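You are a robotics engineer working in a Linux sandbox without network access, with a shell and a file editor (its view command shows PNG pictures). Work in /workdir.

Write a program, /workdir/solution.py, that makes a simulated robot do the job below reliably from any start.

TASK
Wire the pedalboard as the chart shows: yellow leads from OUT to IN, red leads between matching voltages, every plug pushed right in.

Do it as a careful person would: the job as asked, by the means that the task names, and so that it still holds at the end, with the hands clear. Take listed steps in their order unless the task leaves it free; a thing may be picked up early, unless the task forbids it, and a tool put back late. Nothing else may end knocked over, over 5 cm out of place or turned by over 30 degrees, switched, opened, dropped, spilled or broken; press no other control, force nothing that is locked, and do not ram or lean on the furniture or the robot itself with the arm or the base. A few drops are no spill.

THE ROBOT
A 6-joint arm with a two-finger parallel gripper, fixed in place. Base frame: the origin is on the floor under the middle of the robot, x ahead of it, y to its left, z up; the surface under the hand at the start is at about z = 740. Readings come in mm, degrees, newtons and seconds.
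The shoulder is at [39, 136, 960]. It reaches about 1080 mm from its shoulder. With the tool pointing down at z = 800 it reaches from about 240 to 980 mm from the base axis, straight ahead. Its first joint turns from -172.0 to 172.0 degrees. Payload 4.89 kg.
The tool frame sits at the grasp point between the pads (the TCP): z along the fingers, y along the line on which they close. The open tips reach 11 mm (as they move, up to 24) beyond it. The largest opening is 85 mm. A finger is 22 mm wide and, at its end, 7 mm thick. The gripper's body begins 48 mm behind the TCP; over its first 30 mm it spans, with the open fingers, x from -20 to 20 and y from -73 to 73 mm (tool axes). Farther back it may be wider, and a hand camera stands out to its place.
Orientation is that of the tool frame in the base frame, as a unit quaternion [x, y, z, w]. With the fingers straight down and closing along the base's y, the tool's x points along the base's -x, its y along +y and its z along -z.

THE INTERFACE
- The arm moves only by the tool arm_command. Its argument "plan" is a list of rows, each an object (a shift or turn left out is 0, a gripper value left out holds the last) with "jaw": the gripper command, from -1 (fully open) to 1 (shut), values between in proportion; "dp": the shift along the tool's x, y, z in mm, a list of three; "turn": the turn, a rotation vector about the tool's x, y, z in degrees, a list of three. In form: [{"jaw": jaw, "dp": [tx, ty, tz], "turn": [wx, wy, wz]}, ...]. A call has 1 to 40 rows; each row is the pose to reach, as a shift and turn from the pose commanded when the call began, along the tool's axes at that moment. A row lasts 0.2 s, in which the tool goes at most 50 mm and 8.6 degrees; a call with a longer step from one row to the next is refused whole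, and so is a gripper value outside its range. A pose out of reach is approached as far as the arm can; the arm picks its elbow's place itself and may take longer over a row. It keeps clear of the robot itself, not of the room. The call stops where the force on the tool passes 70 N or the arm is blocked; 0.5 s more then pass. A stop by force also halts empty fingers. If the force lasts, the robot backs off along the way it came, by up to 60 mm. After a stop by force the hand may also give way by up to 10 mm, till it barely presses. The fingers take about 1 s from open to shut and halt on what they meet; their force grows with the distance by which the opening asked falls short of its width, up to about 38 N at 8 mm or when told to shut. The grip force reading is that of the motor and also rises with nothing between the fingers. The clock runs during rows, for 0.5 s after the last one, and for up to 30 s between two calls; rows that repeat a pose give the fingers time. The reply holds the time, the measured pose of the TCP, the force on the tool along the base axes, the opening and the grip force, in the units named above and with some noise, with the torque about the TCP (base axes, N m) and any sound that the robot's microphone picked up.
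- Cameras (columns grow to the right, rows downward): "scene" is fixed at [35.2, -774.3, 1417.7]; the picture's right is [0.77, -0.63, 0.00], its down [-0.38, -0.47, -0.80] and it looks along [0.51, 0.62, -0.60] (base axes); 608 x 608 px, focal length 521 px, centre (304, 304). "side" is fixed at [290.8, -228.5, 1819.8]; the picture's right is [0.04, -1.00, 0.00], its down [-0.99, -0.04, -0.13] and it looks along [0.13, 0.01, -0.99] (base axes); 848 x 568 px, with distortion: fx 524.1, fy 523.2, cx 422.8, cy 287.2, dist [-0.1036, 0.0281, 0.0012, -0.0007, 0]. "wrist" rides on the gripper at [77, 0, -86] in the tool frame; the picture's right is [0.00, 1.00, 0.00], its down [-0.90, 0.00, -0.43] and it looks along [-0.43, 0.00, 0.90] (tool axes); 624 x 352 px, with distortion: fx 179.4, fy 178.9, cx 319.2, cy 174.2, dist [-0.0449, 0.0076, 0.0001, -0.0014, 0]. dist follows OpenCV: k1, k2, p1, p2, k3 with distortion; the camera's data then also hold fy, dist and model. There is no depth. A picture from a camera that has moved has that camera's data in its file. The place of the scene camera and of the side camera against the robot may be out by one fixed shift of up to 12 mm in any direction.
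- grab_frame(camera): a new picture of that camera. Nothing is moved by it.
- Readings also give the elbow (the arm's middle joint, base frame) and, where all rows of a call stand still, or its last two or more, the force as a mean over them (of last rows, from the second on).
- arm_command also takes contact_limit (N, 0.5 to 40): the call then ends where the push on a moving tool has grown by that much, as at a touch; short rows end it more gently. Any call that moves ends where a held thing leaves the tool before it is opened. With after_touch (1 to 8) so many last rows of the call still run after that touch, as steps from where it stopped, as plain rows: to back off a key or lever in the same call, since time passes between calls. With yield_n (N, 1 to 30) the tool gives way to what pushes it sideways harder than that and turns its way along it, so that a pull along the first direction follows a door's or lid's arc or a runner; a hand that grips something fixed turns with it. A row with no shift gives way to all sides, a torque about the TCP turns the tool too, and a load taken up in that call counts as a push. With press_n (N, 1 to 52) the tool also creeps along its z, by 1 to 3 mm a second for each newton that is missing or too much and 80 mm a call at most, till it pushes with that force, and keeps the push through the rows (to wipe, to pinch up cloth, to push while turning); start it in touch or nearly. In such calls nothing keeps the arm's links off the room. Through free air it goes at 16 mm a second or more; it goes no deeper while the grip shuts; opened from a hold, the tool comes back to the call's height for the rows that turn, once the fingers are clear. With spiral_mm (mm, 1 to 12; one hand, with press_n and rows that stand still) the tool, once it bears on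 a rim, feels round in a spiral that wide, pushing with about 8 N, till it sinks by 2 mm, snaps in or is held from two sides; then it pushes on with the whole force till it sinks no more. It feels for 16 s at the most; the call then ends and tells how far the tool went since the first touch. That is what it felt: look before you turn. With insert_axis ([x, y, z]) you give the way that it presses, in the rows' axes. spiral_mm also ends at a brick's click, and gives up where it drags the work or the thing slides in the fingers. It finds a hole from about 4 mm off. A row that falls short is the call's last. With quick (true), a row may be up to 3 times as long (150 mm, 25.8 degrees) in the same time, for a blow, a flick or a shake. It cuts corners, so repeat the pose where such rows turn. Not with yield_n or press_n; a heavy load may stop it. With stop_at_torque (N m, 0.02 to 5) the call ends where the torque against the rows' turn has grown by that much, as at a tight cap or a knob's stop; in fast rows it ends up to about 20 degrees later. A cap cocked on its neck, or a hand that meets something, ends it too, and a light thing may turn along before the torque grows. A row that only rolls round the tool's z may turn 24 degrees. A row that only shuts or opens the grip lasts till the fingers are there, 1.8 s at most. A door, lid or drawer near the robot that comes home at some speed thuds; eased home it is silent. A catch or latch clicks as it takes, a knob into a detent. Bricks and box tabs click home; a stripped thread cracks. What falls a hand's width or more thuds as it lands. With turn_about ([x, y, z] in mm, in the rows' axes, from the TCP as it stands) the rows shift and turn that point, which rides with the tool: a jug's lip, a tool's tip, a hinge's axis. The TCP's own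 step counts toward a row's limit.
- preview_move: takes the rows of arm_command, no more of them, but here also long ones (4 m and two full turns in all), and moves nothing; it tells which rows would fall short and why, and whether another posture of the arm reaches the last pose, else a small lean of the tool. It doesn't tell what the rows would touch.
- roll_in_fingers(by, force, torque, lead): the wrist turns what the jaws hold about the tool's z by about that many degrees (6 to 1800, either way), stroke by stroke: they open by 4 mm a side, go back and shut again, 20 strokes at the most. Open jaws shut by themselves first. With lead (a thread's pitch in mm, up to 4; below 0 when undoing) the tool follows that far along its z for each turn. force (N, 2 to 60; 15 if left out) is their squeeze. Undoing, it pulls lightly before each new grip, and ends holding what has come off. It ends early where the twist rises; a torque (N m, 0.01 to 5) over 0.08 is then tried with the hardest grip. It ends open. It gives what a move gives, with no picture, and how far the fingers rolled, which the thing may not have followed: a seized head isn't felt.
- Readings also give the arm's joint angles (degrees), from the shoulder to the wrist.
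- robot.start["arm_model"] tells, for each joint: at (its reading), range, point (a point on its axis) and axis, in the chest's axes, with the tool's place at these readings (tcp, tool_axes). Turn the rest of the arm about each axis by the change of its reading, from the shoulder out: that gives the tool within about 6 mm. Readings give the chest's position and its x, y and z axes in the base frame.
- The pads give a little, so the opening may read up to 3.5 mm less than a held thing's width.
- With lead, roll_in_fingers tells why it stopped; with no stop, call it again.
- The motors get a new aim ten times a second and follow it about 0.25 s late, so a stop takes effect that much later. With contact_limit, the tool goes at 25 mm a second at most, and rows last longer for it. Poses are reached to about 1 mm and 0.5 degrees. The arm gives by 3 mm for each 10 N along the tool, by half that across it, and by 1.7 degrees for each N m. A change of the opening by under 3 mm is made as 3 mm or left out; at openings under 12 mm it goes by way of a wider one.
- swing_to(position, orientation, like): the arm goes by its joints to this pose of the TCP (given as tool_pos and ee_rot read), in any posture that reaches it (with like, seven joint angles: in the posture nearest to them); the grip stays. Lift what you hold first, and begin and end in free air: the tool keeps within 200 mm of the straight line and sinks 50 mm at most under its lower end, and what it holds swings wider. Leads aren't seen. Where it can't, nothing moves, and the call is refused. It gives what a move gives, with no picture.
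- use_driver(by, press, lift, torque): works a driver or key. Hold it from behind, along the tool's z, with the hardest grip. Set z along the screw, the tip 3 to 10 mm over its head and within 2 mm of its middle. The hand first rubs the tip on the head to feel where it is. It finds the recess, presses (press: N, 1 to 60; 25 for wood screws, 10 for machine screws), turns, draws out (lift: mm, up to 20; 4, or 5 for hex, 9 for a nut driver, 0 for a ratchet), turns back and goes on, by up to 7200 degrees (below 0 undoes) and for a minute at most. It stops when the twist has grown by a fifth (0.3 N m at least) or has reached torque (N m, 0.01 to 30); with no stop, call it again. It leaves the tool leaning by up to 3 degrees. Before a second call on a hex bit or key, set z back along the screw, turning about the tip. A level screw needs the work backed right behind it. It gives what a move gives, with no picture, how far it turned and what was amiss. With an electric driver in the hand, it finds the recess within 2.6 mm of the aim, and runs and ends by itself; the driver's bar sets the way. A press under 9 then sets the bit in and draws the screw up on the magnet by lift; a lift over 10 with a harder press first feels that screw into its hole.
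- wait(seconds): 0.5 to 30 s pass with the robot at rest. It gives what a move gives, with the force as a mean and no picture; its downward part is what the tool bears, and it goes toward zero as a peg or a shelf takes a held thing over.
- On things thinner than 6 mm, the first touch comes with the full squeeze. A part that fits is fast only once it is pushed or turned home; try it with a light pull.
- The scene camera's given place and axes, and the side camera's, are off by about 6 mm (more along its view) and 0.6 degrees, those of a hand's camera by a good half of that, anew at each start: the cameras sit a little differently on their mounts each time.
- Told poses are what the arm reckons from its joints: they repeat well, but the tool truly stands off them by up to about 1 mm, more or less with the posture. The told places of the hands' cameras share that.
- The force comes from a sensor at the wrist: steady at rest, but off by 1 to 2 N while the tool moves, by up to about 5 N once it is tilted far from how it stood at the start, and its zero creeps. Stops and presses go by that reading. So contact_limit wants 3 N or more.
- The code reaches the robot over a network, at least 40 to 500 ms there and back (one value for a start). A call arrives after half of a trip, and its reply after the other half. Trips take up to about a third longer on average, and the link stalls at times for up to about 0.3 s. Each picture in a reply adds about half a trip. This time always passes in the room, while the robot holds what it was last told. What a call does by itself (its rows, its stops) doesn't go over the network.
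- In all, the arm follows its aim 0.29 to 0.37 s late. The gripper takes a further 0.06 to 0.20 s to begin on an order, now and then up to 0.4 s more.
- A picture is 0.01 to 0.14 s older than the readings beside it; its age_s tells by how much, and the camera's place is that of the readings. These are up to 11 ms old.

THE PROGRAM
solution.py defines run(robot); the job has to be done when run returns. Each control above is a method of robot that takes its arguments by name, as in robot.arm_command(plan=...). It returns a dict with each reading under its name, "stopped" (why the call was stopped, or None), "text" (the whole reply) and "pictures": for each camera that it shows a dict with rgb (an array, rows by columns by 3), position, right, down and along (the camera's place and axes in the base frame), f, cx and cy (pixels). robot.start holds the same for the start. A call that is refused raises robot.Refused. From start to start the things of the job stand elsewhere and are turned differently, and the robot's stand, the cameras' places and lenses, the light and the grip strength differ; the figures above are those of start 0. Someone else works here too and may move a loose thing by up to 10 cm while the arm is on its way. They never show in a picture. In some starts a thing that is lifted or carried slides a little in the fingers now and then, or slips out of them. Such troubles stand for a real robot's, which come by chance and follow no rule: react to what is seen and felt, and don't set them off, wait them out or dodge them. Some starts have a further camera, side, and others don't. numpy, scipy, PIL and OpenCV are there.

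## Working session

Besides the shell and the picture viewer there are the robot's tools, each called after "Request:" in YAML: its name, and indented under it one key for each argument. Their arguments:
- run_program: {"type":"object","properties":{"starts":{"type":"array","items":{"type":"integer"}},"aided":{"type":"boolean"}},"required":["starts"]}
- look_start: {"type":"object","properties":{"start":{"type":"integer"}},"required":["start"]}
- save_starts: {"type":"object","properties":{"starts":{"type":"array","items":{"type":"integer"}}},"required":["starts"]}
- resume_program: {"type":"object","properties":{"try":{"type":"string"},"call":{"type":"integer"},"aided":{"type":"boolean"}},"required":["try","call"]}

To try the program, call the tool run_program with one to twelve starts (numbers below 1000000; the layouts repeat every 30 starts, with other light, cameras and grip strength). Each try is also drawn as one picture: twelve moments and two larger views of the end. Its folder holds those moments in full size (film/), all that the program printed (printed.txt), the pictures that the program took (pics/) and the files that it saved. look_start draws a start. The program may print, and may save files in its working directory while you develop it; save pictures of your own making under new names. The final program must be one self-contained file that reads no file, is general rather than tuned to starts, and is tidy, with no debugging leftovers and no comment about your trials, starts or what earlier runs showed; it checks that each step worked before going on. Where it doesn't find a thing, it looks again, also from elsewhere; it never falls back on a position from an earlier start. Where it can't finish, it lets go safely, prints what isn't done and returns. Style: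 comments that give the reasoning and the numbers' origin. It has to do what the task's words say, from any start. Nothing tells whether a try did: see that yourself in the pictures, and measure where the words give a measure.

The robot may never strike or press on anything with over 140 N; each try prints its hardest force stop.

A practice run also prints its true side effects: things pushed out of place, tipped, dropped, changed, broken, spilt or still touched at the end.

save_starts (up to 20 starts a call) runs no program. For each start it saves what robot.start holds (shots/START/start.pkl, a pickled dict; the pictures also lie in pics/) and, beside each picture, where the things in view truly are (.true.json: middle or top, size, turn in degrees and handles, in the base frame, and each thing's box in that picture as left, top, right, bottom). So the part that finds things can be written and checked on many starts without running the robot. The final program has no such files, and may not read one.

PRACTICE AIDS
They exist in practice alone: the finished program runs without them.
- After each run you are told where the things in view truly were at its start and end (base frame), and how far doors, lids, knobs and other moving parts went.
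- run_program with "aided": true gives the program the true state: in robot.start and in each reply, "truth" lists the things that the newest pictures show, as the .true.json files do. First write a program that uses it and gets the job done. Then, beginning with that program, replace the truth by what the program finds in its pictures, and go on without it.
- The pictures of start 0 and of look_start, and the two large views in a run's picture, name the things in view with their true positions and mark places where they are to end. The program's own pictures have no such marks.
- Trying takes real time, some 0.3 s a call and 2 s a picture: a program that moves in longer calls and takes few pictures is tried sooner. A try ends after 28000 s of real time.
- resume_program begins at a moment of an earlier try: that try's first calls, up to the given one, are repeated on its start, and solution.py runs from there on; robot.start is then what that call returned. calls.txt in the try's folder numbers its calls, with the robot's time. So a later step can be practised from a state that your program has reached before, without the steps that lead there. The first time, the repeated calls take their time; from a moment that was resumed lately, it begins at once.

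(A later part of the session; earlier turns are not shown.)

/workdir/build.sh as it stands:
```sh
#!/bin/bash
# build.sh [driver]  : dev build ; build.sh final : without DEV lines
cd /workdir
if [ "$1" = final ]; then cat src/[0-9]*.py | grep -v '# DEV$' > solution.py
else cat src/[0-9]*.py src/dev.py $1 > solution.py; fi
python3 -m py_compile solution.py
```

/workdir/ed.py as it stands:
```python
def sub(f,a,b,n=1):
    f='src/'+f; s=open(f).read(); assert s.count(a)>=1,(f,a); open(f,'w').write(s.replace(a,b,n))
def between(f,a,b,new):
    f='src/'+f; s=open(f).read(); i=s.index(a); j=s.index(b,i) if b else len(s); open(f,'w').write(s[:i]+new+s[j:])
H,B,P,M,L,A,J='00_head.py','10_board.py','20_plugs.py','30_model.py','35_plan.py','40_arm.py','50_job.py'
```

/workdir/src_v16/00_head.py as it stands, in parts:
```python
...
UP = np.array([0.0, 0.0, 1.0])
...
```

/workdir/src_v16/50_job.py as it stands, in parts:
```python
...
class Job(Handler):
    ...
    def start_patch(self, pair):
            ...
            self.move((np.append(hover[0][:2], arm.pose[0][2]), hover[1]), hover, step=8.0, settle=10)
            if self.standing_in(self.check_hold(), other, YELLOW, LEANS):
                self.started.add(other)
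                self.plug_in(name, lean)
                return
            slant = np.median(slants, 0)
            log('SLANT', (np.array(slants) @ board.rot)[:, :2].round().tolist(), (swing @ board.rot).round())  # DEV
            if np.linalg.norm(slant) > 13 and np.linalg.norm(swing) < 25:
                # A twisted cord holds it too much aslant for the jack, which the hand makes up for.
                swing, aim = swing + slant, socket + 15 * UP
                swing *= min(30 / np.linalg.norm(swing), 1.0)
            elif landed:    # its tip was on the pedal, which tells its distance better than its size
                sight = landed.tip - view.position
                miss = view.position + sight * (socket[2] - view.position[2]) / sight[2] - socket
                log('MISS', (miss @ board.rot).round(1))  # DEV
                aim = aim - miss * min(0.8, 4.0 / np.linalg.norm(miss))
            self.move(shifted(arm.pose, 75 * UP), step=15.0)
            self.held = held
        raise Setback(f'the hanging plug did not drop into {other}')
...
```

```bash
cd /workdir && sed -n 240,470p src/50_job.py
```

```text
        guess = self.free_ends.get(first) or room.plug_in(second, kind).moved(20 * UP)
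        anchor = room.plug_in(first, kind).tail
        u = SOCKETS[first][0]
        around = [(u, 0), (u - 90, 30), (u + 90, 30), (np.copysign(300, u), 0), (u, 190), (u, -170)]
        # The plugs of other leads lie where they lay.
        known = [end for name, end in self.free_ends.items() if name != first]
        if any(room.seated.keys().isdisjoint(pair) for pair in (PATCHES if kind is YELLOW else FEEDS)):
            known += self.loose
        for place in [room.board.to_local(guess.middle)[:2], *around]:
            found = {}
            with suppress(Setback):
                found = self.scan(kind, *place)

            def doubt(plug):
                old = any(not apart(plug, other) and plug.axis @ other.axis > 0.9 for other in known)
                return (min(np.linalg.norm(plug.middle - guess.middle), 100) + 20 * (1 - plug.axis @ guess.axis)
                        + 150 * old + 70 * any(paired(plug, other) for other in found)
                        + 150 * max(0.8 - plug.quality, 0))

            near = [plug for plug in found if np.linalg.norm(plug.tail - anchor) < kind.cord and doubt(plug) < 150]
            if near:
                plug = self.free_ends[first] = min(near, key=doubt)
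                self.loose = [other for other in found if other is not plug] or self.loose
                return plug, found[plug]
        raise Setback(f'the free end of the lead in {first} was not found')

    def others(self, plug):
        return [other for other in self.loose if apart(plug, other)]

    def refit(self, views, plug, reach):
        """The plug as all these views show it; taken to lie flat where it nearly does."""
        found = find_plugs(views, plug.kind, plug.middle + box_points([-reach] * 3, [reach] * 3, 2.0), False, 1)
        fitted = max([fit_free(views, plug), *found], key=lambda p: p.quality)
        if fitted.quality < 0.55 or np.linalg.norm(fitted.middle - plug.middle) > 2 * reach:
            log('LOST', show(self.room, plug), show(self.room, fitted))  # DEV
            raise Setback('the plug is not where it was')
        flat = self.room.table + plug.kind.radius
        log('FIT', len(views), show(self.room, fitted))  # DEV
        if fitted.middle[2] < flat + 1.5 and fitted.axis[2] > -0.06:      # only its cord can tip it, tail up
            level = Plug(plug.kind, np.append(fitted.middle[:2], flat), unit(fitted.axis * (1, 1, 0)))
            fitted = fit_lying(views, level)
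        return fitted


# ---------------------------------------------------------------------------------------------
# Handling plugs.
# ---------------------------------------------------------------------------------------------
PECKS = ((0, 0), (-2.5, 0), (2.5, 0), (-5, 0), (0, 2.2), (0, -2.2), (5, 0))     # a hole takes a pin 1.5 mm off
STIFFNESS = 2.9         # N for each mm that the arm is asked past a contact
GRIP_PUSH = 18.0        # N; from about 21 N on a barrel slides through the pads
MOST_PUSH = 55.0        # N; a push fit takes 45 N at most
BOOT = 4.5              # the fingers read more than this on a boot, less on a cord
LEANS = (0.0, 6.0, -6.0, 12.0, -12.0)       # of a patch plug that stands loose in its jack
FLUSH = 1.5             # from close by, the camera measures a plug's height to about 1 mm
PROUD = FLUSH + 1.5     # a latch already holds a little short of the stop
LOOSE = PROUD + 1.5     # from farther off, a plug's height is measured less well


class Handler(Lookout):
    """Takes plugs, puts them down and plugs them in."""

    def ease_to(self, pose):
        """The last few mm to a pose close to something hard. At speed a touch would be a blow."""
        if not self.arm.move(pose, step=5.0, settle=1, contact_limit=8.0):
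            if np.linalg.norm(self.arm.measured[0] - pose[0]) > 3.0:
                self.room.barred.append(pose)
                raise Setback('something is in the way')

    def pick(self, plug, views, name, wish=None, skip=()):
        """Takes a plug that these views show, after measuring it from close by.

        Returns where it was, and whether it is held in a way that it can be put into this socket.
        """
        arm, room = self.arm, self.room
        arm.opening, lying = work_opening(plug.kind), plug.middle[2] < room.table + 20
        grasp = plan_grasp(room, plug, name, self.others(plug), views, wish, skip)
        if grasp and lying and len(views) < 2:
            views = [*views, self.look_across(plug, views[0])]
            plug = self.refit(views, plug, 8.0)
            grasp = plan_grasp(room, plug, name, self.others(plug), views, wish, skip)
        if grasp:
            self.travel(shifted(grasp.pose, grasp.approach), skip=skip)
            views = [*views, arm.look()]
            plug = self.refit(views, plug, 5.0)
            grasp = plan_grasp(room, plug, name, self.others(plug), views, azimuth_of(grasp.pose[1][:, 0]), skip)
        if not grasp:
            if lying and not self.spread(plug, views):
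                self.slide_out(plug)
            raise Setback('there was no room to take the plug')
        self.shut_on(plug, grasp, skip)
        self.loose = self.others(plug)
        return plug, grasp.direct

    def spread(self, plug, views):
        """Parts the plugs of a patch lead by opening the fingers between its cords, as one of them
        can't be slid without the other. False if it doesn't lie that way."""
        arm, pose = self.arm, plan_spreading(self.room, plug, self.others(plug), views)
        if pose is None:
            return False
        arm.opening = 0.0
        self.travel(shifted(pose, APPROACH * UP))
        arm.resync()
        self.move(shifted(pose, 15 * UP), step=20.0)
        self.ease_to(pose)
        arm.look()  # DEV
        arm.grip(SPREAD)
        self.move(pose, settle=25)      # the cord takes some seconds to keep a new shape
        arm.look()  # DEV
        arm.grip(SPREAD / 2)
        self.back_off(APPROACH * UP)
        log('SPREAD', show(self.room, plug))  # DEV
        return True

    def slide_out(self, plug):
        """Makes room for the fingers beside a plug, by sliding it lengthwise under one fingertip.

        A finger that is pushed down between two barrels jams, and a plug that is rolled aside
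        is rolled back by its cord.
        """
        arm, room = self.arm, self.room
        way = plan_sliding(room, plug, self.others(plug), not all(apart(plug, end) for end in self.free_ends.values()))
        if way is None:
            return
        arm.opening = SLIDING
        self.travel(shifted(way[0], 50 * UP))
        near = find_plugs([arm.look()], plug.kind, plug.middle + box_points((-12, -12, 0), (12, 12, 0), 2.0), True, 2)
        miss = min([other.middle - plug.middle for other in near], key=np.linalg.norm, default=np.full(3, 99.0))
        log('SLIDE', show(room, plug), [show(room, p) for p in near], ((way[-1][0] - way[0][0]) @ room.board.rot).round(1))  # DEV
        if np.linalg.norm(miss) > 8:
            raise Setback('the plug is not where it was')
        way = [shifted(pose, miss) for pose in way]
        arm.resync()
        self.move(shifted(way[0], 10 * UP), way[0], step=10.0, settle=1)
        self.move(*[way[0]] * 5, *way, step=4.0, settle=1, press_n=4.0)
        arm.look()  # DEV
        self.move(shifted(way[-1], 40 * UP), step=10.0)

    def shut_on(self, plug, grasp, skip):
        arm, kind = self.arm, plug.kind
        log('GRASP', round(grasp.score, 1), hand_angles(*grasp.pose).round(), np.degrees(np.arccos(plug.axis @ grasp.pose[1][:, 2])).round(), grasp.direct, true_miss(self, plug))  # DEV
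        if np.linalg.norm(grasp.pose[0] + grasp.approach - arm.pose[0]) > 10:
            self.travel(shifted(grasp.pose, grasp.approach), skip=skip)
        arm.resync()
        self.move(shifted(grasp.pose, grasp.approach / 3), step=20.0)
        self.ease_to(grasp.pose)
        held, arm.tare = plug.to_tool(arm.measured), arm.force
        arm.grip(0.0)
        if abs(arm.width - 2 * kind.radius) > 1.5:
            raise Setback(f'the fingers shut to {arm.width:.0f} mm')
        # The pads have centred the plug and turned it into their plane.
        self.held = Plug(kind, held.middle * (1, 0, 1), unit(held.axis * (1, 0, 1)))

    def let_go(self):
        """Opens the fingers a little, and rises clear of what they held."""
        self.held = None
        self.arm.grip(work_opening(YELLOW))
        self.back_off(20 * UP, 30 * UP - 25 * self.arm.pose[1][:, 2])

    def draw_clear(self):
        """The plate stands on feet, and a cord that has slipped under it would lift the board.
        So a plug whose cord lies close to it is first drawn away along the table."""
        room, start = self.room, self.arm.pose
        plug = self.held.to_base(start)
        cord = plug.tail - np.linspace(0, 60, 5)[:, None] * plug.axis
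        if plug.middle[2] < room.table + 15 and room.board_distance(cord).min() < 10:
            away = room.board.rot @ unit(room.board.to_local(plug.middle) * (1, 2, 0))      # it is half as deep as wide
            way = [start, shifted(start, 20 * away + 15 * UP), shifted(start, 70 * away + 25 * UP)]
            log('DRAW', route_cost(room, way, 12.0, Load(self.held)))  # DEV
            if np.isfinite(route_cost(room, way, 12.0, Load(self.held))):
                self.arm.move(*way[1:], step=10.0, contact_limit=TUG)
            self.wary = max(self.wary, 1)

    def carry_lead(self, goal, settle):
        """Lifts a whole lead by the plug that is held until it hangs free, then takes it to the goal."""
        room, hang = self.room, self.held.kind.hang
        self.draw_clear()
        here = self.arm.pose[0]
        beneath = room.board.origin[2] if room.board_distance(np.append(here[:2], 790.0)) < 20 else room.table
        via = [np.append(here[:2], max(here[2], beneath + hang + 45))]
        sides = np.sign(room.board.to_local([here, goal[0]])[:, 0])
        if self.held.kind is RED and sides[0] != sides[1]:
            # To the far side it goes in front of the sockets, where nothing stands high.
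            via += [room.board.to_base([230 * side, -60, hang + 50]) for side in sides]
        if self.free_ends:      # it might be one of those, or lie under one's cord
            self.wary = max(self.wary, 1)
        self.travel(goal, hang=hang, via=via, settle=settle)

    def put_down(self, name, bonus):
        """Lays the lead that is held where it is easy to take to this socket. The bonus counts for
        taking it by the same plug again."""
        way = plan_put_down(self.room, self.held, name, self.arm.pose[0], self.loose, self.scans)
        if way is None:
            raise Setback('no room to put the lead down')
        self.carry_lead(way[0], 3)
        self.move(way[1], step=15.0)
        with suppress(Setback):     # a plug that has turned in the fingers touches early
            self.ease_to(way[2])
        self.loose.append(self.held.to_base(self.arm.measured))
        self.put = self.loose[-1], bonus
        log('PUT', show(self.room, self.loose[-1]))  # DEV
        self.let_go()

    def check_hold(self):
        """Follows a plug that has slid along in the fingers, unless a cord hides it. Returns the view."""
        view, plug = self.arm.look(), self.held.to_base(self.arm.measured)
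        offset = axial_offset(view, plug)
        log('HOLD', offset, in_hand(self))  # DEV
        if offset is not None:
            self.held = self.held.moved(offset * self.held.axis)
        else:
            frame = axes(plug.axis, view.position - plug.tail)
            boot = plug.tail + grid((0.65 * plug.kind.radius,), (-1.2, 0, 1.2), range(2, 8)) @ frame.T
            if clutter([view], boot).max() < 0.5:
                raise Setback('the plug sits askew in the fingers')
        return view

    def lean_at(self, name, wish, spread=75):
        lean = plan_lean(self.room, self.held, name, wish, spread)
        if lean is None:
            raise Setback(f'no room for the hand at {name}')
        return lean.azimuth

    def over(self, name, lean, height):
        """The pose with the held plug's pin this high over a socket."""
        return upright_pose(self.held, self.room.board.socket(name) + (self.held.kind.pin + height) * UP, lean)

    def pin_offset(self, name):
        """From a socket's mouth to the tip of the held plug, by the arm's readings."""
        return self.held.to_base(self.arm.measured).tip - self.room.board.socket(name)

    def standing_in(self, view, name, kind, tilts=(0.0,)):
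```

```bash
cd /workdir && sed -n 470,690p src/50_job.py
```

```text
    def standing_in(self, view, name, kind, tilts=(0.0,)):
        """The plug that stands in this socket, right in or not, if the view shows one. One that is
        only started may lean to the side a little: tilts are the angles to try."""
        home, mouth = self.room.plug_in(name, kind), self.room.board.socket(name)
        across = unit(np.cross(UP, view.position - mouth))
        for tilt in np.radians(tilts):
            axis = np.sin(tilt) * across - np.cos(tilt) * UP
            plug = Plug(kind, mouth - kind.barrel / 2 * axis, axis)
            offset = axial_offset(view, plug, kind.pin + 4)
            if offset is not None:
                plug = plug.moved(offset * axis)
                fitted = fit_plug([view], plug, across[None], across[None])
                log('STANDING', name, round(np.degrees(tilt)), offset, ((fitted.tip - plug.tip) @ across).round(1), round(fitted.quality, 2), true_miss(self, plug))  # DEV
                if offset > -0.88 * kind.pin and np.linalg.norm(fitted.tip - plug.tip) < 3:
                    return home.moved(-offset * UP)
        return None

    def find_hole(self, name, lean):
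        """Starts the pin in its socket. On the rim it doesn't sink under a second, harder push.

        Then it tries next to that, first along the hand's lean, where the pads don't centre a plug.
        It is lifted for each try, as dragging it would turn it in the fingers.
        """
        arm = self.arm
        arm.resync()
        for along, aside in PECKS:
            off = along * heading(lean) + aside * heading(lean + 90.0)
            hover, touch, push = (shifted(self.over(name, lean, height), off) for height in (HOVER, -2.5, -6.0))
            arm.tare, arm.snapped = arm.force, False
            self.move(hover, touch, step=8.0, settle=1)
            before = arm.measured[0][2]
            self.move(push, step=8.0, settle=1)
            log('PROBE', along, aside, round(before - arm.measured[0][2], 1), self.pin_offset(name).round(1), arm.load.round(1))  # DEV
            # What it has just sunk and how deep it is add up to 2.4 mm at most on the rim, to 3.2 in a hole.
            if before - arm.measured[0][2] - self.pin_offset(name)[2] > 2.8:
                return
            self.move(hover, step=8.0, settle=2)
            self.check_hold()
        raise Setback(f'the pin did not find {name}')

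    def push_down(self, most, longest):
        """Pushes in steps of at most longest, until the plug snaps home or bears the most force."""
        arm, start = self.arm, self.arm.measured[0][2]
        for _ in range(30):
            missing = (GRIP_PUSH if arm.snapped else most) - arm.load[2]
            if missing < 3 or arm.width < BOOT or start - arm.measured[0][2] > YELLOW.pin:
                break
            # A side load jams the pin, so the hand gives way to it: the arm takes 7 N for a mm.
            step = arm.load * (1, 1, 0) / 7 - min(missing / STIFFNESS + 1, longest) * UP
            whole = arm.move(shifted(arm.pose, step), settle=2)
            if arm.snapped and not whole:       # one that had jammed goes home with a jolt
                arm.resync()
                return
            self.check(whole)
            log('PUSH', round(start - arm.measured[0][2], 1), arm.load.round(1), arm.snapped)  # DEV
        self.move(shifted(arm.pose, max(arm.load[2], 0.0) / STIFFNESS * UP), settle=1)

    def push_in(self, name, exit_way=(), tries=2):
        """Pushes in the held plug, whose pin is started in this socket, lets go and backs off: by the
        shifts of exit_way, or else along the fingers."""
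        arm, kind = self.arm, self.held.kind
        self.push_down(GRIP_PUSH, 8.0)
        if not arm.snapped:
            with suppress(Setback):     # with its pin in the socket, it can't be askew
                self.check_hold()
            if self.pin_offset(name)[2] > -2.0:
                self.move(shifted(arm.pose, 4 * HOVER * UP))
                raise Setback(f'the plug does not enter {name}')
        felt = self.room.plug_in(name, kind).moved((self.pin_offset(name)[2] + kind.pin) * UP)
        held, self.held = self.held, None
        rot = arm.pose[1]
        right_in, plug = self.confirm(name, felt)
        if plug and not right_in and tries > 1:
            self.move((plug.middle - rot @ held.middle, rot), step=10.0, turn=5.0, settle=2)
            self.start_anew(name, held)
            self.push_in(name, exit_way, tries - 1)
            return
        self.back_off(*(exit_way or [10 * UP - 45 * rot[:, 2]]))
        if not right_in:
            raise Setback(f'the plug is not home in {name}')

    def start_anew(self, name, held):
        """A plug that stays proud under the hardest push may have a cord under it. So it is drawn
        out, high enough for a cord to spring back, and comes in low from the side, sweeping it away."""
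        arm, lean = self.arm, hand_angles(*self.arm.pose)[0]
        arm.grip(0.0)
        if not arm.shift(90 * UP, step=15.0, contact_limit=GRIP_PUSH):
            raise Setback(f'the plug is stuck in {name}')
        self.held = held
        self.check(True)
        self.started.remove(name)
        arm.resync()
        self.check_hold()
        aside = (25 if name in OUTLETS else -25) * self.room.board.v
        low = self.over(name, lean, HOVER / 2)
        for pose in (shifted(arm.pose, aside), shifted(low, aside), low):
            self.move(pose, step=15.0, contact_limit=SNAG)
        self.find_hole(name, lean)

    def plug_in(self, name, lean, exit_way=()):
        """From over a socket: puts the held plug right in and lets go."""
        self.find_hole(name, lean)
        self.push_in(name, exit_way)

    def push_standing(self, name, kind):
        """Pushes in the plug in this socket, if a close look shows it standing proud there."""
        arm, room, skip = self.arm, self.room, (name,)
        arm.opening = work_opening(kind)
        plug = room.plug_in(name, kind).moved(0.75 * kind.pin * UP)
        grasp = plan_grasp(room, plug, name, [], [], room.board.facing + 180.0, skip)
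        if not grasp:
            raise Setback(f'no room to take the plug in {name}')
        self.travel(shifted(grasp.pose, grasp.approach), skip=skip)
        standing = self.standing_in(arm.look(), name, kind, LEANS)
        if not standing or (name in room.seated and standing.face[2] < room.board.origin[2] + LOOSE):
            self.started.discard(name)
            return
        room.seated.pop(name, None)
        self.started.add(name)
        arm.snapped = False
        if standing.face[2] > room.board.origin[2] + 6:
            self.shut_on(standing, grasp._replace(pose=shifted(grasp.pose, standing.middle - plug.middle)), skip)
            self.push_in(name)
        else:       # round the barrel of so low a plug, the fingers would meet its neighbour
            right_in = self.confirm(name, standing)[0]
            self.back_off(grasp.approach)
            if not right_in:
                raise Setback(f'the plug is not home in {name}')

    def confirm(self, name, felt):
        """Lets go of a plug that was pushed in, and presses it until it is seen to be right in.
        Where a cord hides it, the place at which the fingers last felt it has to do. A cord in front
        of it can also make it look higher than it is, so after the hardest push the lower one counts.

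        Returns whether it is right in, and the plug as it stands, if that is known.
        """
        arm, home = self.arm, self.room.plug_in(name, felt.kind)
        self.started.add(name)
        arm.grip(2 * home.kind.radius + 8)
        arm.resync()
        # With the pads beside the boot, the camera sees all of the barrel.
        beside_boot = (home.tail - 2 * UP - arm.pose[1] @ (PAD, 0, TIP), arm.pose[1])
        latched = pressed = False
        for attempt in range(4):
            self.move(beside_boot, step=20.0, turn=5.0, settle=1)
            plug = self.standing_in(arm.look(), name, home.kind) or felt
            if pressed and felt.middle[2] < plug.middle[2]:
                plug = felt
            # The snap comes up to 2 mm short of the stop, so a plug that doesn't look flush then is
            # pressed once more. Without a snap it has to have borne the hardest push, and to be flush.
            most = PROUD if latched else FLUSH if arm.snapped or pressed else -np.inf
            if plug and (plug.middle - home.middle)[2] < most:
                self.started.remove(name)
                self.room.seated[name] = home.kind
                return True, plug
            if not plug or attempt == 3:
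                return False, plug
            latched |= arm.snapped
            felt = self.press_home(plug)
            pressed = felt is not None and not arm.snapped

    def press_home(self, plug):
        """Shut on the boot, the fingers bear on the barrel's shoulder, and can push with any force.

        They lean just enough for the cord to pass the palm, with their lower corners on the axis,
        or farther on if the cord has tilted the plug out of their reach.
        Returns the plug as they leave it; None if they found no boot, or slid off it.
        """
        arm, opening, felt = self.arm, self.arm.opening, None
        lean, shoulder = hand_angles(*arm.pose)[0], plug.tail - plug.kind.boot * UP
        rot, corner = hand_rotation(lean, -20.0), (PAD - 1, 0, TIP)
        for farther in (0.0, 2.5, 5.0):
            self.move((shoulder + 3 * UP + farther * heading(lean) - rot @ corner, rot), step=10.0, turn=5.0, settle=2)
            arm.tare, arm.snapped = arm.force, False
            arm.grip(0.0)
            log('PRESS', arm.width, farther)  # DEV
            if BOOT < arm.width < 10:       # on the boot, not on the cord or the barrel
                self.push_down(MOST_PUSH, 4.0)
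            width = arm.width
            if BOOT < width < 10 or arm.snapped:
                felt = plug.moved((arm.measured[0] + rot @ corner - shoulder)[2] * UP)
                log('FELT', round(felt.face[2] - self.room.board.origin[2], 1))  # DEV
            arm.grip(opening)
            if felt or width > BOOT:
                break
        return felt


# ---------------------------------------------------------------------------------------------
# The job.
# ---------------------------------------------------------------------------------------------
ROUNDS, TRIES = 3, 6
PATIENCE = 3600.0       # s; the job takes a third of this


class Job(Handler):
    def take_lead(self, kind, name, count):
        """Takes a plug of a free lead, after laying the lead nearer if it is out of easy reach."""
        for _ in range(3):
            plug, direct = self.pick(*self.find_lead(kind, name, count), name)
            partners = [other for other in self.loose if paired(plug, other)]
            if len(partners) == 1:
                self.loose.remove(partners[0])
            if direct:
                self.put = None
                return
            self.put_down(name, 15.0)
        raise Setback(f'no {kind.colour} plug can be taken the right way round')

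    def leave_free_end(self, first):
        self.free_ends[first] = self.held.to_base(self.arm.measured)
        self.let_go()

    @contextmanager
    def leading(self, way, first):
        """Takes the free end of the lead in the first socket along a way. If that fails, or what is
        done with it there, it is laid back where it was: dropped, it could fall out of reach."""
        try:
            for pose in way[1:]:        # leg by leg, as the force reading drifts with the hand's tilt
                whole = self.arm.move(pose, step=20.0, contact_limit=TUG)
                if not whole:
```

```bash
cd /workdir && cat src/35_plan.py
```

```text
# ---------------------------------------------------------------------------------------------
# Planning: routes, viewpoints, grasps, and where to lay things.
# ---------------------------------------------------------------------------------------------
GRASP_ANGLES = (36.0, 42.0, 48.0)       # steeper suits the table, flatter suits the sockets
FETCH_ANGLES = (55.0, 72.0, 90.0)       # from either end, for a plug that is only to be moved
HOVER = 4.0                             # a pin's height over its socket before it goes in
SLIDING = 26.0                          # the opening at which one finger alone bears on a plug
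SPREAD = 32.0                           # the opening that parts a patch lead's plugs by a finger or two
APPROACH = 45.0                         # the last, straight part of the way to a plug

Grasp = namedtuple('Grasp', 'score pose approach direct')
Lean = namedtuple('Lean', 'score azimuth')
Load = namedtuple('Load', 'plug anchor hang', defaults=(None, 0.0))


def work_opening(kind):
    """6 mm to spare on each side of a barrel."""
    return 2 * kind.radius + 12.0


def route_slack(room, positions, rots, opening, load, skip):
    """How much room there is at each pose of a route: a row for each part of the arm and its load.

    The table counts as higher by the leads on it, and cords count less than hard things.
    """
    free = room.clearance(positions, rots, opening, skip=skip)
    slack = [free.pads + 2, free.rest - 2, np.maximum(free.table - 12, np.minimum(free.table, 2)),
             np.maximum(free.cords, 0.3 * free.cords) + 6, free.wrist + 6]
    if load:
        tip, tail = positions + rots @ load.plug.tip, positions + rots @ load.plug.tail
        slack += [room.distance(tip, skip=skip), tip[:, 2] - room.table, room.cord_distance(tip, skip) + 6]
        if load.anchor is not None:
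            slack.append(load.plug.kind.cord - 10 - np.linalg.norm(tail - load.anchor, axis=1))
        if load.hang:
            below = positions[:, None] - np.linspace(0.5, 1.0, 4)[:, None] * load.hang * UP
            gaps = np.minimum(room.distance(below), room.cord_distance(below))
            slack.append(np.maximum(np.minimum(gaps, below[..., 2] - room.table).min(1) - 8, 0))
    return np.array(slack)


def route_cost(room, corners, opening, load=None, skip=()):
    """Infinite if the route through these poses is tighter on the way than at its ends."""
    positions, rots = interpolate([corners[0], *corners], 15.0, 4.0)
    slack = route_slack(room, positions, rots, opening, load, skip)
    at_ends = slack[:, [0, -1]].min(1, keepdims=True)
    if (slack[:, 3:] < np.clip(np.minimum(at_ends, max(at_ends.min(), -4.0)), -30.0, 2.0) - 2.0).any():
        return np.inf
    slack = slack.min(0)
    # The arm cuts corners at speed, so 20 mm of room is worth a detour. Loops of cord catch on
    # fingers that go across, far less on those that go up or down.
    across = np.linalg.norm(np.diff((positions + TIP * rots[..., 2])[:, :2], axis=0), axis=1)
    barred = any(np.linalg.norm(corner[0] - pose[0]) < 20 for corner in corners[1:-1] for pose in room.barred)
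    return (len(slack) + 2 * len(corners) + 0.03 * np.sum(np.maximum(20 - slack, 0) ** 2) + 300 * barred
            + 0.04 * (across + 1) @ room.tangle(positions, rots)[1:])


def cheapest(room, routes, opening, load=None, skip=()):
    """The best of some routes, without its first pose; None if none of them is free."""
    costs = [route_cost(room, corners, opening, load, skip) for corners in routes]
    return routes[np.argmin(costs)][1:] if np.isfinite(min(costs)) else None


def turning_along(points, first, last, rest=None, share=0.0):
    """Poses along a chain of points, the hand's angles going from first to last. If rest is given
    (azimuths at both ends, pitch), they pass through that, which takes this share of the way."""
    lengths = np.cumsum([0.0, *np.linalg.norm(np.diff(points, axis=0), axis=1) + 1e-3])
    knots, angles = [0.0, 1.0], [first, last]
    if rest:
        knots, angles = [0.0, share, 1 - share, 1.0], [first, (rest[0], rest[2], 0), (rest[1], rest[2], 0), last]
    stops = np.union1d(lengths / lengths[-1], knots)
    positions = np.stack([np.interp(stops, lengths / lengths[-1], column) for column in np.transpose(points)], 1)
    return list(zip(positions, hand_rotation(*(np.interp(stops, knots, column) for column in np.transpose(angles)))))


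def plan_route(room, start, goal, opening, load=None, skip=(), via=()):
    """The corners of the cheapest of some up-across-down routes, or None if none of them is free.

    Near the robot the arm reaches best with the fingers straight down, and far from it with the
    hand leaning toward it, so some routes pass through these postures.
    """
    first, last = hand_angles(*start), hand_angles(*goal)
    heights = [(z, z) for z in room.board.origin[2] + np.array([-99, 50, 110, 170, 230, 300])]
    heights += [(start[0][2] + a, goal[0][2] + b) for a, b in ((40, 40), (100, 0), (0, 100), (40, 150))]
    heights = {(max(low, start[0][2]), max(high, goal[0][2])) for low, high in heights}
    turns = [(None, 0.0), *itertools.product([(first[0], last[0], 0.0), (180.0, 180.0, -35.0)], (0.01, 0.35))]
    routes = []
    for (low, high), turn in itertools.product(sorted(heights), turns):
        corners = turning_along([(*start[0][:2], low), *via, (*goal[0][:2], high)], first, last, *turn)
        routes.append([start, *corners[int(low == start[0][2]):len(corners) - int(high == goal[0][2])], goal])
    return (cheapest(room, routes, opening, load, skip)
            or cheapest(room, detours(start, goal, via), opening, load, skip))


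def detours(start, goal, via):
    """Routes for far out, where the stretched arm can't turn the hand: it turns nearer the robot."""
    routes = []
    for nearer, higher, lift in grid((120, 240), (80, 160, 240), (5, 50, 110)):
        ends = [position + higher * UP - nearer * unit((position - SHOULDER) * (1, 1, 0))
                for position in (start[0], *via, goal[0])]
        if via:
            ends[0][2] = ends[1][2] = via[0][2]
        routes.append([start, shifted(start, lift * UP), *turning_along(ends, hand_angles(*start), hand_angles(*goal)),
                       shifted(goal, lift * UP), goal])
    return routes


def plan_carry(room, start, goal, load, sweep):
    """The route for a power lead's second plug: up over the first, round, and down from behind.

    A slack cord beside a leaning hand catches on the fingers' knuckles. So the hand stays upright,
    with the cord hanging below it, until the cord's other end is at its back.

    An earlier lead may stand in a loop that reaches 45 mm past a pedal's jack, and the fingers would
    press it under the plug. With sweep they come down in front of it, and push it back. The loop
    folds the way that it is rubbed, so past the knobs they go low, and then rise toward the jack.
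    """
    first, last = hand_angles(*start), hand_angles(*goal)
    u, v, _ = room.board.to_local([load.anchor, goal[0]]).T
    for front, height, pitch in grid((60, 45, 30, 0) if sweep else (0,), (255, 220, 185), (10, 0, -12)):
        apex = room.board.to_base([u[0], v[0], height])
        behind = room.board.to_base([u.mean(), v.max() + 20, 175.0])
        low = shifted(goal, front * (0.1 * UP - room.board.v))
        sweeping = [low, shifted(goal, -min(front, 30) * room.board.v), shifted(goal, 8 * UP)] if front else []
        corners = [start, (apex, hand_rotation(first[0], pitch)), (apex, hand_rotation(last[0], pitch)),
                   (behind, hand_rotation(last[0], min(pitch, last[1] / 2))), shifted(low, 100 * UP), *sweeping, goal]
        if np.isfinite(route_cost(room, corners, 12.0, load)):
            return corners[1:]
    return None


def raised(room, pose):
    """The same pose above all cords."""
    return shifted(pose, max(room.board.origin[2] + 200 - pose[0][2], 0.0) * UP)


def plan_escapes(room, start, hook, opening):
    """Routes out of a loop of cord that hangs on this point of the hand, the best first.

    A knuckle has a heel, which lets a cord go only when that pulls toward the wrist. So the hand
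    leans far over, the hook underneath, and draws away low with the fingers leading.
    """
    routes, hooked = [], start[0] + start[1] @ hook
    azimuth = hand_angles(*start)[0]
    for turn, lean, reach in grid(range(-60, 61, 20), (55, 40), (160, 120)):
        away = -heading(azimuth + turn - azimuth_of(hook))
        rot = Rotation.from_rotvec(lean * np.cross(away, UP), degrees=True).as_matrix() @ hand_rotation(azimuth + turn, 0.0)
        out = hooked + reach * away - 25 * UP - rot @ hook, rot
        way = [start, shifted(out, -reach / 2 * away), out, raised(room, out)]
        cost = route_cost(room, way, opening)
        if np.isfinite(cost):
            routes.append((cost + abs(turn) - 20 * lean - 3 * reach, len(routes), way))
    return [way for _, _, way in sorted(routes)]


def plan_view(room, target, distance, opening, now, wish):
    """The free pose with a clear sight of the target that scores most, by wish(sights) less the
    hand's turn to get there; None if there is none."""
    angles = grid(np.arange(0, 360, 15), np.arange(-45, 46, 15))
    poses = viewpoint(target, distance, *angles.T)
    sights = unit(target - poses[0] - poses[1] @ CAMERA)
    slack = route_slack(room, *poses, opening, None, ()).min(0)
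    line = target - sights[:, None] * np.linspace(18, distance, 16)[:, None]
    turns = np.abs(hand_angles(*poses) - hand_angles(*now)).sum(1)
    score = (wish(sights) - turns / 600 - 0.03 * np.maximum(25 - slack, 0) - 0.04 * room.tangle(*poses)
             - 0.15 * np.maximum(8 - room.distance(line).min(1), 0) - 0.02 * np.maximum(Posture(*poses).span - 740, 0))
    best = np.argmax(np.where(slack > 8, score, -np.inf))
    return (poses[0][best], poses[1][best]) if slack[best] > 8 else None


def plan_lean(room, held, name, wish, spread):
    """A score, and the azimuth near wish to which the hand can lean while it plugs in here;
    None if there is no room for it."""
    leans = wish + np.arange(-spread, spread + 1, 7.5)
    faces = room.board.socket(name) + np.array([0.0, 20.0, 45.0])[:, None, None] * UP
    positions, rots = upright_pose(held, faces, leans)
    free = room.clearance(positions, np.broadcast_to(rots, (3, *rots.shape)), 2 * held.kind.radius + 8, skip=(name,))
    slack = np.min([free.pads + 4, free.rest, np.maximum(free.cords, 0.3 * free.cords) + 8, free.wrist + 3], (0, 1))
    stretch = np.maximum(heading(leans)[:, 0], 0)       # leaning away from the robot
    score = np.where(slack > 3, np.minimum(slack, 10) - 0.03 * np.abs(leans - wish) - 6 * stretch, -np.inf)
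    return Lean(score.max(), leans[np.argmax(score)]) if slack.max() > 3 else None


def plan_swing(room, held, partner, point, rot, swing):
    """The hand's rotation, turned by as much of swing as there is room for with the hanging plug's
    tip at this point."""
    rots = Rotation.from_rotvec(np.linspace(1, 0.2, 5)[:, None] * swing, degrees=True).as_matrix() @ rot
    free = route_slack(room, point - rots @ partner.tip, rots, 14.0, Load(held), ()).min(0) > HOVER
    return rots[np.argmax(free)] if free.any() else rot


def plan_grasp(room, plug, name, loose, views, wish=None, skip=()):
    """The best direct grasp (one to put the plug into this socket with), else the best of any kind;
    None if there is none. At an outlet a steep grasp would bring the camera down on the pack;
    at the pedals it can be as steep as lets the fingers pass over the knobs.

    Where a loose plug lies close, the hand may go off the middle, to get a finger in between.
    If it must, it takes a power plug a little askew: the pads turn that, as its cord is limp.
    """
    crowded = any(np.linalg.norm(other.middle - plug.middle) < 70 for other in loose)
    depths = (10.0, plug.kind.radius - 0.7, plug.kind.radius - 2.0)
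    steep = () if name in OUTLETS else (55.0,) if plug.kind is YELLOW else (54.0, 58.0)
    skews = (0, 7, 14) if plug.kind is RED and plug.middle[2] < room.table + 20 else (0,)
    for direct, skew in itertools.product((True, False), skews):
        angles = GRASP_ANGLES + steep if direct else FETCH_ANGLES
        ends = [replace(plug, axis=Rotation.from_rotvec(turn * UP, degrees=True).apply(sign * plug.axis))
                for turn in {-skew, skew} for sign in ((1,) if direct else (1, -1))]
        for offsets in [(0.0,), (-4.5, -2.5, 2.5, 4.5)][:1 + crowded]:
            grasps = [Grasp(*best_side(room, *choice, loose, offsets, views, wish, skip), direct)
                      for choice in itertools.product(ends, angles, depths)]
            best = max(grasps, key=lambda grasp: grasp.score)
            if np.isfinite(best.score):
                return best._replace(score=best.score - skew)
    return None


def best_side(room, plug, angle, depth, loose, offsets, views, wish, skip):
    """Score, pose and approach of the best way round a plug to take it, with the hand off its
    middle by one of the offsets, and near the azimuth wish."""
    kind = plug.kind
    up, aside = axes(plug.axis, UP + 1e-3 * room.board.v).T[:2]
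    turns = [0.0] if plug.middle[2] < room.table + 20 else np.radians(np.arange(0.0, 360.0, 15.0))
    turns, off = grid(turns, offsets).T
    sides = np.cos(turns)[:, None] * up + np.sin(turns)[:, None] * aside
    positions, rots = grasp_pose(plug, sides, angle, depth)
    positions = positions + off[:, None] * rots[..., 1]
    approaches = APPROACH * unit(sides + UP)
    way = positions + np.array([0.0, 0.3, 0.65, 1.0])[:, None, None] * approaches
    free = room.clearance(way, np.broadcast_to(rots, (4, *rots.shape)), work_opening(kind), loose, skip)
    free = Clearance(*np.min(free, 1))
    score = (1.5 * np.minimum(free.pads, 4) + 0.8 * np.minimum(free.rest, 12) + 0.3 * np.minimum(free.cords, 0)
             + 0.2 * np.minimum(free.wrist - 15, 0) + 1.2 * min(depth, kind.radius) + 0.3 * depth - 0.15 * angle)
    if wish is not None:
        score -= 0.06 * np.abs(wrap(azimuth_of(rots[..., 0]) - wish))
    # Cords that lie where the pads come down would be pinched along.
    landing = grid((-PAD, -PAD / 2), (-1, 1), (TIP - 6, TIP)) * (1, work_opening(kind) / 2, 1)
    landing = positions[:, None] + landing @ np.swapaxes(rots, 1, 2)
    score -= 8 * (clutter(views, landing) * (landing[..., 2] < room.table + 12)).max(1) + 1.5 * np.abs(off)
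    # If it must, the wrist may brush the top third of a patch lead's arch, which bends aside.
    fits = (free.pads > -1.0) & (free.rest > 2) & (free.table > 0) & (free.wrist > -28) & (rots[:, 2, 2] < -0.25)
    for position, rot in room.barred:
        turned = np.degrees(Rotation.from_matrix(rot.T @ rots).magnitude())
        fits &= (np.linalg.norm(positions - position, axis=1) > 12) | (turned > 14)
    score = np.where(fits, score, -np.inf)
    index = np.argmax(score)
    return score[index], (positions[index], rots[index]), approaches[index]


def plan_sliding(room, plug, loose, tied=False):
    """For a plug that lies too close to something for a finger: poses that slide it out under one
    fingertip, lengthwise and on an arc; None if there is no room for that. One that is tied to a
    socket by its cord can only go tail first."""
    aside, plans = unit(np.cross(UP, plug.axis)), []
    for side, way, facing in grid((1, -1), (-1,) if tied else (1, -1), (0, 180)):
        centre = plug.middle + 80 * side * aside
        turns = Rotation.from_rotvec(side * way * np.linspace(0, 40, 5)[:, None] * UP, degrees=True).as_matrix()
        # The plug lags a little behind the finger. The idle finger is on the inside of the arc.
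        start = (plug.middle - 4 * way * plug.axis + (SLIDING / 2 + 3.5) * side * aside
                 + (plug.kind.radius + 2 + tip_reach(SLIDING)) * UP)
        poses = centre + turns @ (start - centre), turns @ hand_rotation(azimuth_of(plug.axis) + facing, 0.0)
        free = Clearance(*np.min(room.clearance(*poses, SLIDING), 1))
        ends = np.array([plug.tip, plug.middle, plug.tail]) - centre
        gap = room.distance(centre + ends @ turns[-1].T, loose).min() - plug.kind.radius
        if min(gap, free.pads, free.rest - 8, free.wrist) > 0 and np.ptp(Posture(*poses).roll) < 90:
            # Pulled by its head, it leaves its neighbour's cord behind too.
            plans.append((min(gap, 25) + 8 * way - abs(Posture(*poses).roll[0]) / 100, len(plans), list(zip(*poses))))
    return max(plans)[2] if plans else None


def plan_spreading(room, plug, loose, views):
    """For a patch plug that lies against its partner: a pose with the shut fingers on the bare
    table between their two cords; None if there is none."""
    poses = []
    for other in loose:
        if plug.kind is other.kind is YELLOW and np.linalg.norm(other.middle - plug.middle) < 35:
            frame = axes(UP, plug.axis + other.axis)
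            between = np.append((plug.tail + other.tail)[:2] / 2, room.table + 1.0)
            footprint = box_points((-PAD - 1, -9, 2), (PAD + 1, 9, 2), 1.5) @ frame.T
            for back, aside, facing in grid(range(20, 56, 5), range(-9, 10, 3), (0, 180)):
                place = between + frame @ (-back, aside, 0)
                pose = place + TIP * UP, hand_rotation(azimuth_of(frame[:, 0]) + facing, 0.0)
                free = room.clearance(*pose, SPREAD, loose)
                if min(free.pads, free.rest - 8, free.wrist) > 0 and clutter(views, place + footprint).max() < 0.5:
                    poses.append((back + abs(aside) + abs(Posture(*pose).roll) / 100, len(poses), pose))
    return min(poses)[2] if poses else None


def ease_of_taking(room, plug, name, loose, spread):
    """How well a plug that is to be laid like this can be taken, should its cord turn it by spread."""
    grasps = [plan_grasp(room, Plug(plug.kind, plug.middle - 10 * plug.axis, heading(azimuth_of(plug.axis) + turn)),
                         name, loose, []) for turn in (-spread, 0, spread)]
    return np.mean([grasp.score if grasp and grasp.direct else -10.0 for grasp in grasps])


def plan_put_down(room, held, name, now, loose, views):
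    """Poses that lay a whole lead on a bare part of the table, its cord trailing; None if there is none."""
    kind, places = held.kind, []
    trail = kind.cord / 2 + 30
    area = box_points((-trail, -60, -kind.radius), (60, 60, -kind.radius), 6)
    for u, v, turn in grid((-440, -380, -320, -260, 260, 320, 380, 440), np.arange(-180, 181, 45), range(0, 360, 30)):
        plug = Plug(kind, room.board.to_base([u, v, kind.radius - BOARD_HEIGHT]), heading(room.board.facing + turn))
        spot = plug.middle + area @ axes(UP, plug.axis).T
        if room.distance(spot[::7]).min() > 5:
            places.append((150 * bare(views, spot).mean() - np.linalg.norm(plug.middle - now) / 40, plug))
    ways = []
    for score, plug in sorted(places, key=lambda place: -place[0]):
        down = lying_pose(held, plug.middle + 1.5 * UP, azimuth_of(plug.axis))
        way = [shifted(down, kind.hang * UP - 0.6 * trail * plug.axis), shifted(down, 25 * UP - 15 * plug.axis), down]
        if route_slack(room, *interpolate([way[0], *way], 15.0), work_opening(kind), None, ()).min() > 0:
            ways.append((score + 2 * ease_of_taking(room, plug, name, loose, 35), way))
        if len(ways) == 30:
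            break
    return max(ways, key=lambda way: way[0])[1] if ways else None


def laying_places(room, first, second, loose, bearings):
    """Where a power lead's free end can lie while the other is in the first socket, each with a
    score for how well it can be taken to the second; the best first.

    Its cord turns it till it points away from the socket and up to 5 degrees farther to the front,
    and lets it lie 240 mm from there, give or take 40 mm. So it is kept away from the loose plugs
    and the cords behind them.
    """
    socket, places = room.board.socket(first), []
    for away in heading(bearings):
        plug = Plug(RED, np.append((socket + 240 * away)[:2], room.table + RED.radius), away)
        spot = plug.middle + box_points((-40, -20, 0), (70, 20, 0), 4) @ axes(UP, away).T
        cord = socket + np.linspace(15, 150, 20)[:, None] * away + 35 * UP
        # Nearer the robot than the pedals, the table may end.
        if (room.board.to_local(spot)[:, 1].min() > -110 and room.distance(spot).min() > 5
                and min(room.distance(cord, skip=(first,)).min(), room.cord_distance(cord, (first,)).min()) > 6):
            crowding = sum(ramp(segment_distance(spot, other.tip, other.tail - 110 * other.axis), 45, 5).mean()
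                           for other in loose)
            turned = replace(plug, axis=unit(away - 0.09 * room.board.v))
            places.append((ease_of_taking(room, turned, second, [], 10) - 14 * crowding, plug))
    return sorted(places, key=lambda place: -place[0])


def plan_laying(room, first, second, loose, held):
    """For a power lead on its way to the first socket: how its free end will lie, the hand's
    lean at the socket, and the way there; None if there is none.

    The free end is dragged behind the plug that is held. The cord has to leave the hand at its
    back, so the hand must be able to lean the other way. The left is the better side: fetched from
    the right, a lead lays its slack on the pedal, where the plug may come down on it.
    """
    plans = []
    for score, laid in laying_places(room, first, second, loose, np.arange(0.0, 360.0, 7.5)):
        lean = plan_lean(room, held, first, azimuth_of(-laid.axis), 60)
        over = room.board.socket(first) + (RED.pin + HOVER) * UP
        way = lean and plan_drag(room, held, laid, upright_pose(held, over, lean.azimuth))
        if way:
            plans.append((score + 0.5 * lean.score - 8 * (laid.axis @ room.board.u > 0), laid, lean.azimuth, way))
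    return max(plans, key=lambda plan: plan[0])[1:] if plans else None


def plan_turning(room, first, second, loose, held, start, tried):
    """For a free end that is held the wrong way: the poses that lay it down again, nearby if
    that can be, so that it can be taken the right way; None if there are none.

    Where it has been laid before (tried), or lay about as its cord turns it, it would come to lie
    the same way again.
    """
    anchor, now = room.plug_in(first, RED).tail, held.to_base(start)
    bearing = azimuth_of(now.middle - anchor)
    spoilt = [azimuth_of(plug.middle - anchor) for plug in tried]
    if now.axis @ heading(bearing) > 0.9:
        spoilt.append(bearing)
    for spread in (45.0, 180.0):
        bearings = [angle for angle in bearing + np.arange(-spread, spread, 7.5)
                    if all(abs(wrap(angle - other)) > 14 for other in spoilt)]
        for score, laid in laying_places(room, first, second, loose, bearings):
            down = lying_pose(held, laid.middle + 1.5 * UP, azimuth_of(laid.axis))
            free = room.clearance(*down, work_opening(RED), loose)
            if score > -5 and min(free.pads, free.rest, free.wrist + 20) > 2:
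                corners = plan_route(room, start, shifted(down, 25 * UP), 12.0, Load(held, anchor))
                if corners:
                    return [*corners, shifted(down, 10 * UP), down]
    return None


def plan_drag(room, held, laid, hover):
    """Poses that lower a hanging plug to the table beyond laid, tip it over and drag it there."""
    touch = laid.tip + 25 * laid.axis
    tipped, end = touch + (RED.hang - 40) * UP - 15 * laid.axis, hover[0] + 12 * UP
    points = [touch + (RED.hang + 20) * UP, tipped, 0.3 * tipped + 0.7 * end, end]
    last, ways = hand_angles(*hover), []
    for share, pitch in itertools.product((0.0, 0.5, 1.0), (last[1], 0.0)):
        first = (last[0] + share * (180.0 - last[0]), pitch, 0.0)
        way = [*turning_along(points[:3], first, last), (points[3], hover[1]), hover]
        slack = route_slack(room, *interpolate([way[0], *way], 15.0, 4.0), 12.0, Load(held), ()).min(0)
        if slack.min() > 1:
            ways.append((share + np.mean(np.maximum(20 - slack, 0)), len(ways), way))
    return min(ways)[2] if ways else None
```

```bash
cd /workdir && python3 - <<'E'
from ed import *
sub(J,"""                # A twisted cord holds it too much aslant for the jack, which the hand makes up for.
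                swing, aim = swing + slant, socket + 15 * UP
""","""                # A twisted cord holds it too much aslant for the jack. It follows only part of the hand's turn.
                swing, aim = swing + 1.5 * slant, socket + 15 * UP
""")
E
./build.sh d_none.py && cp src/* src_v16/
```

```text
(no output)
```

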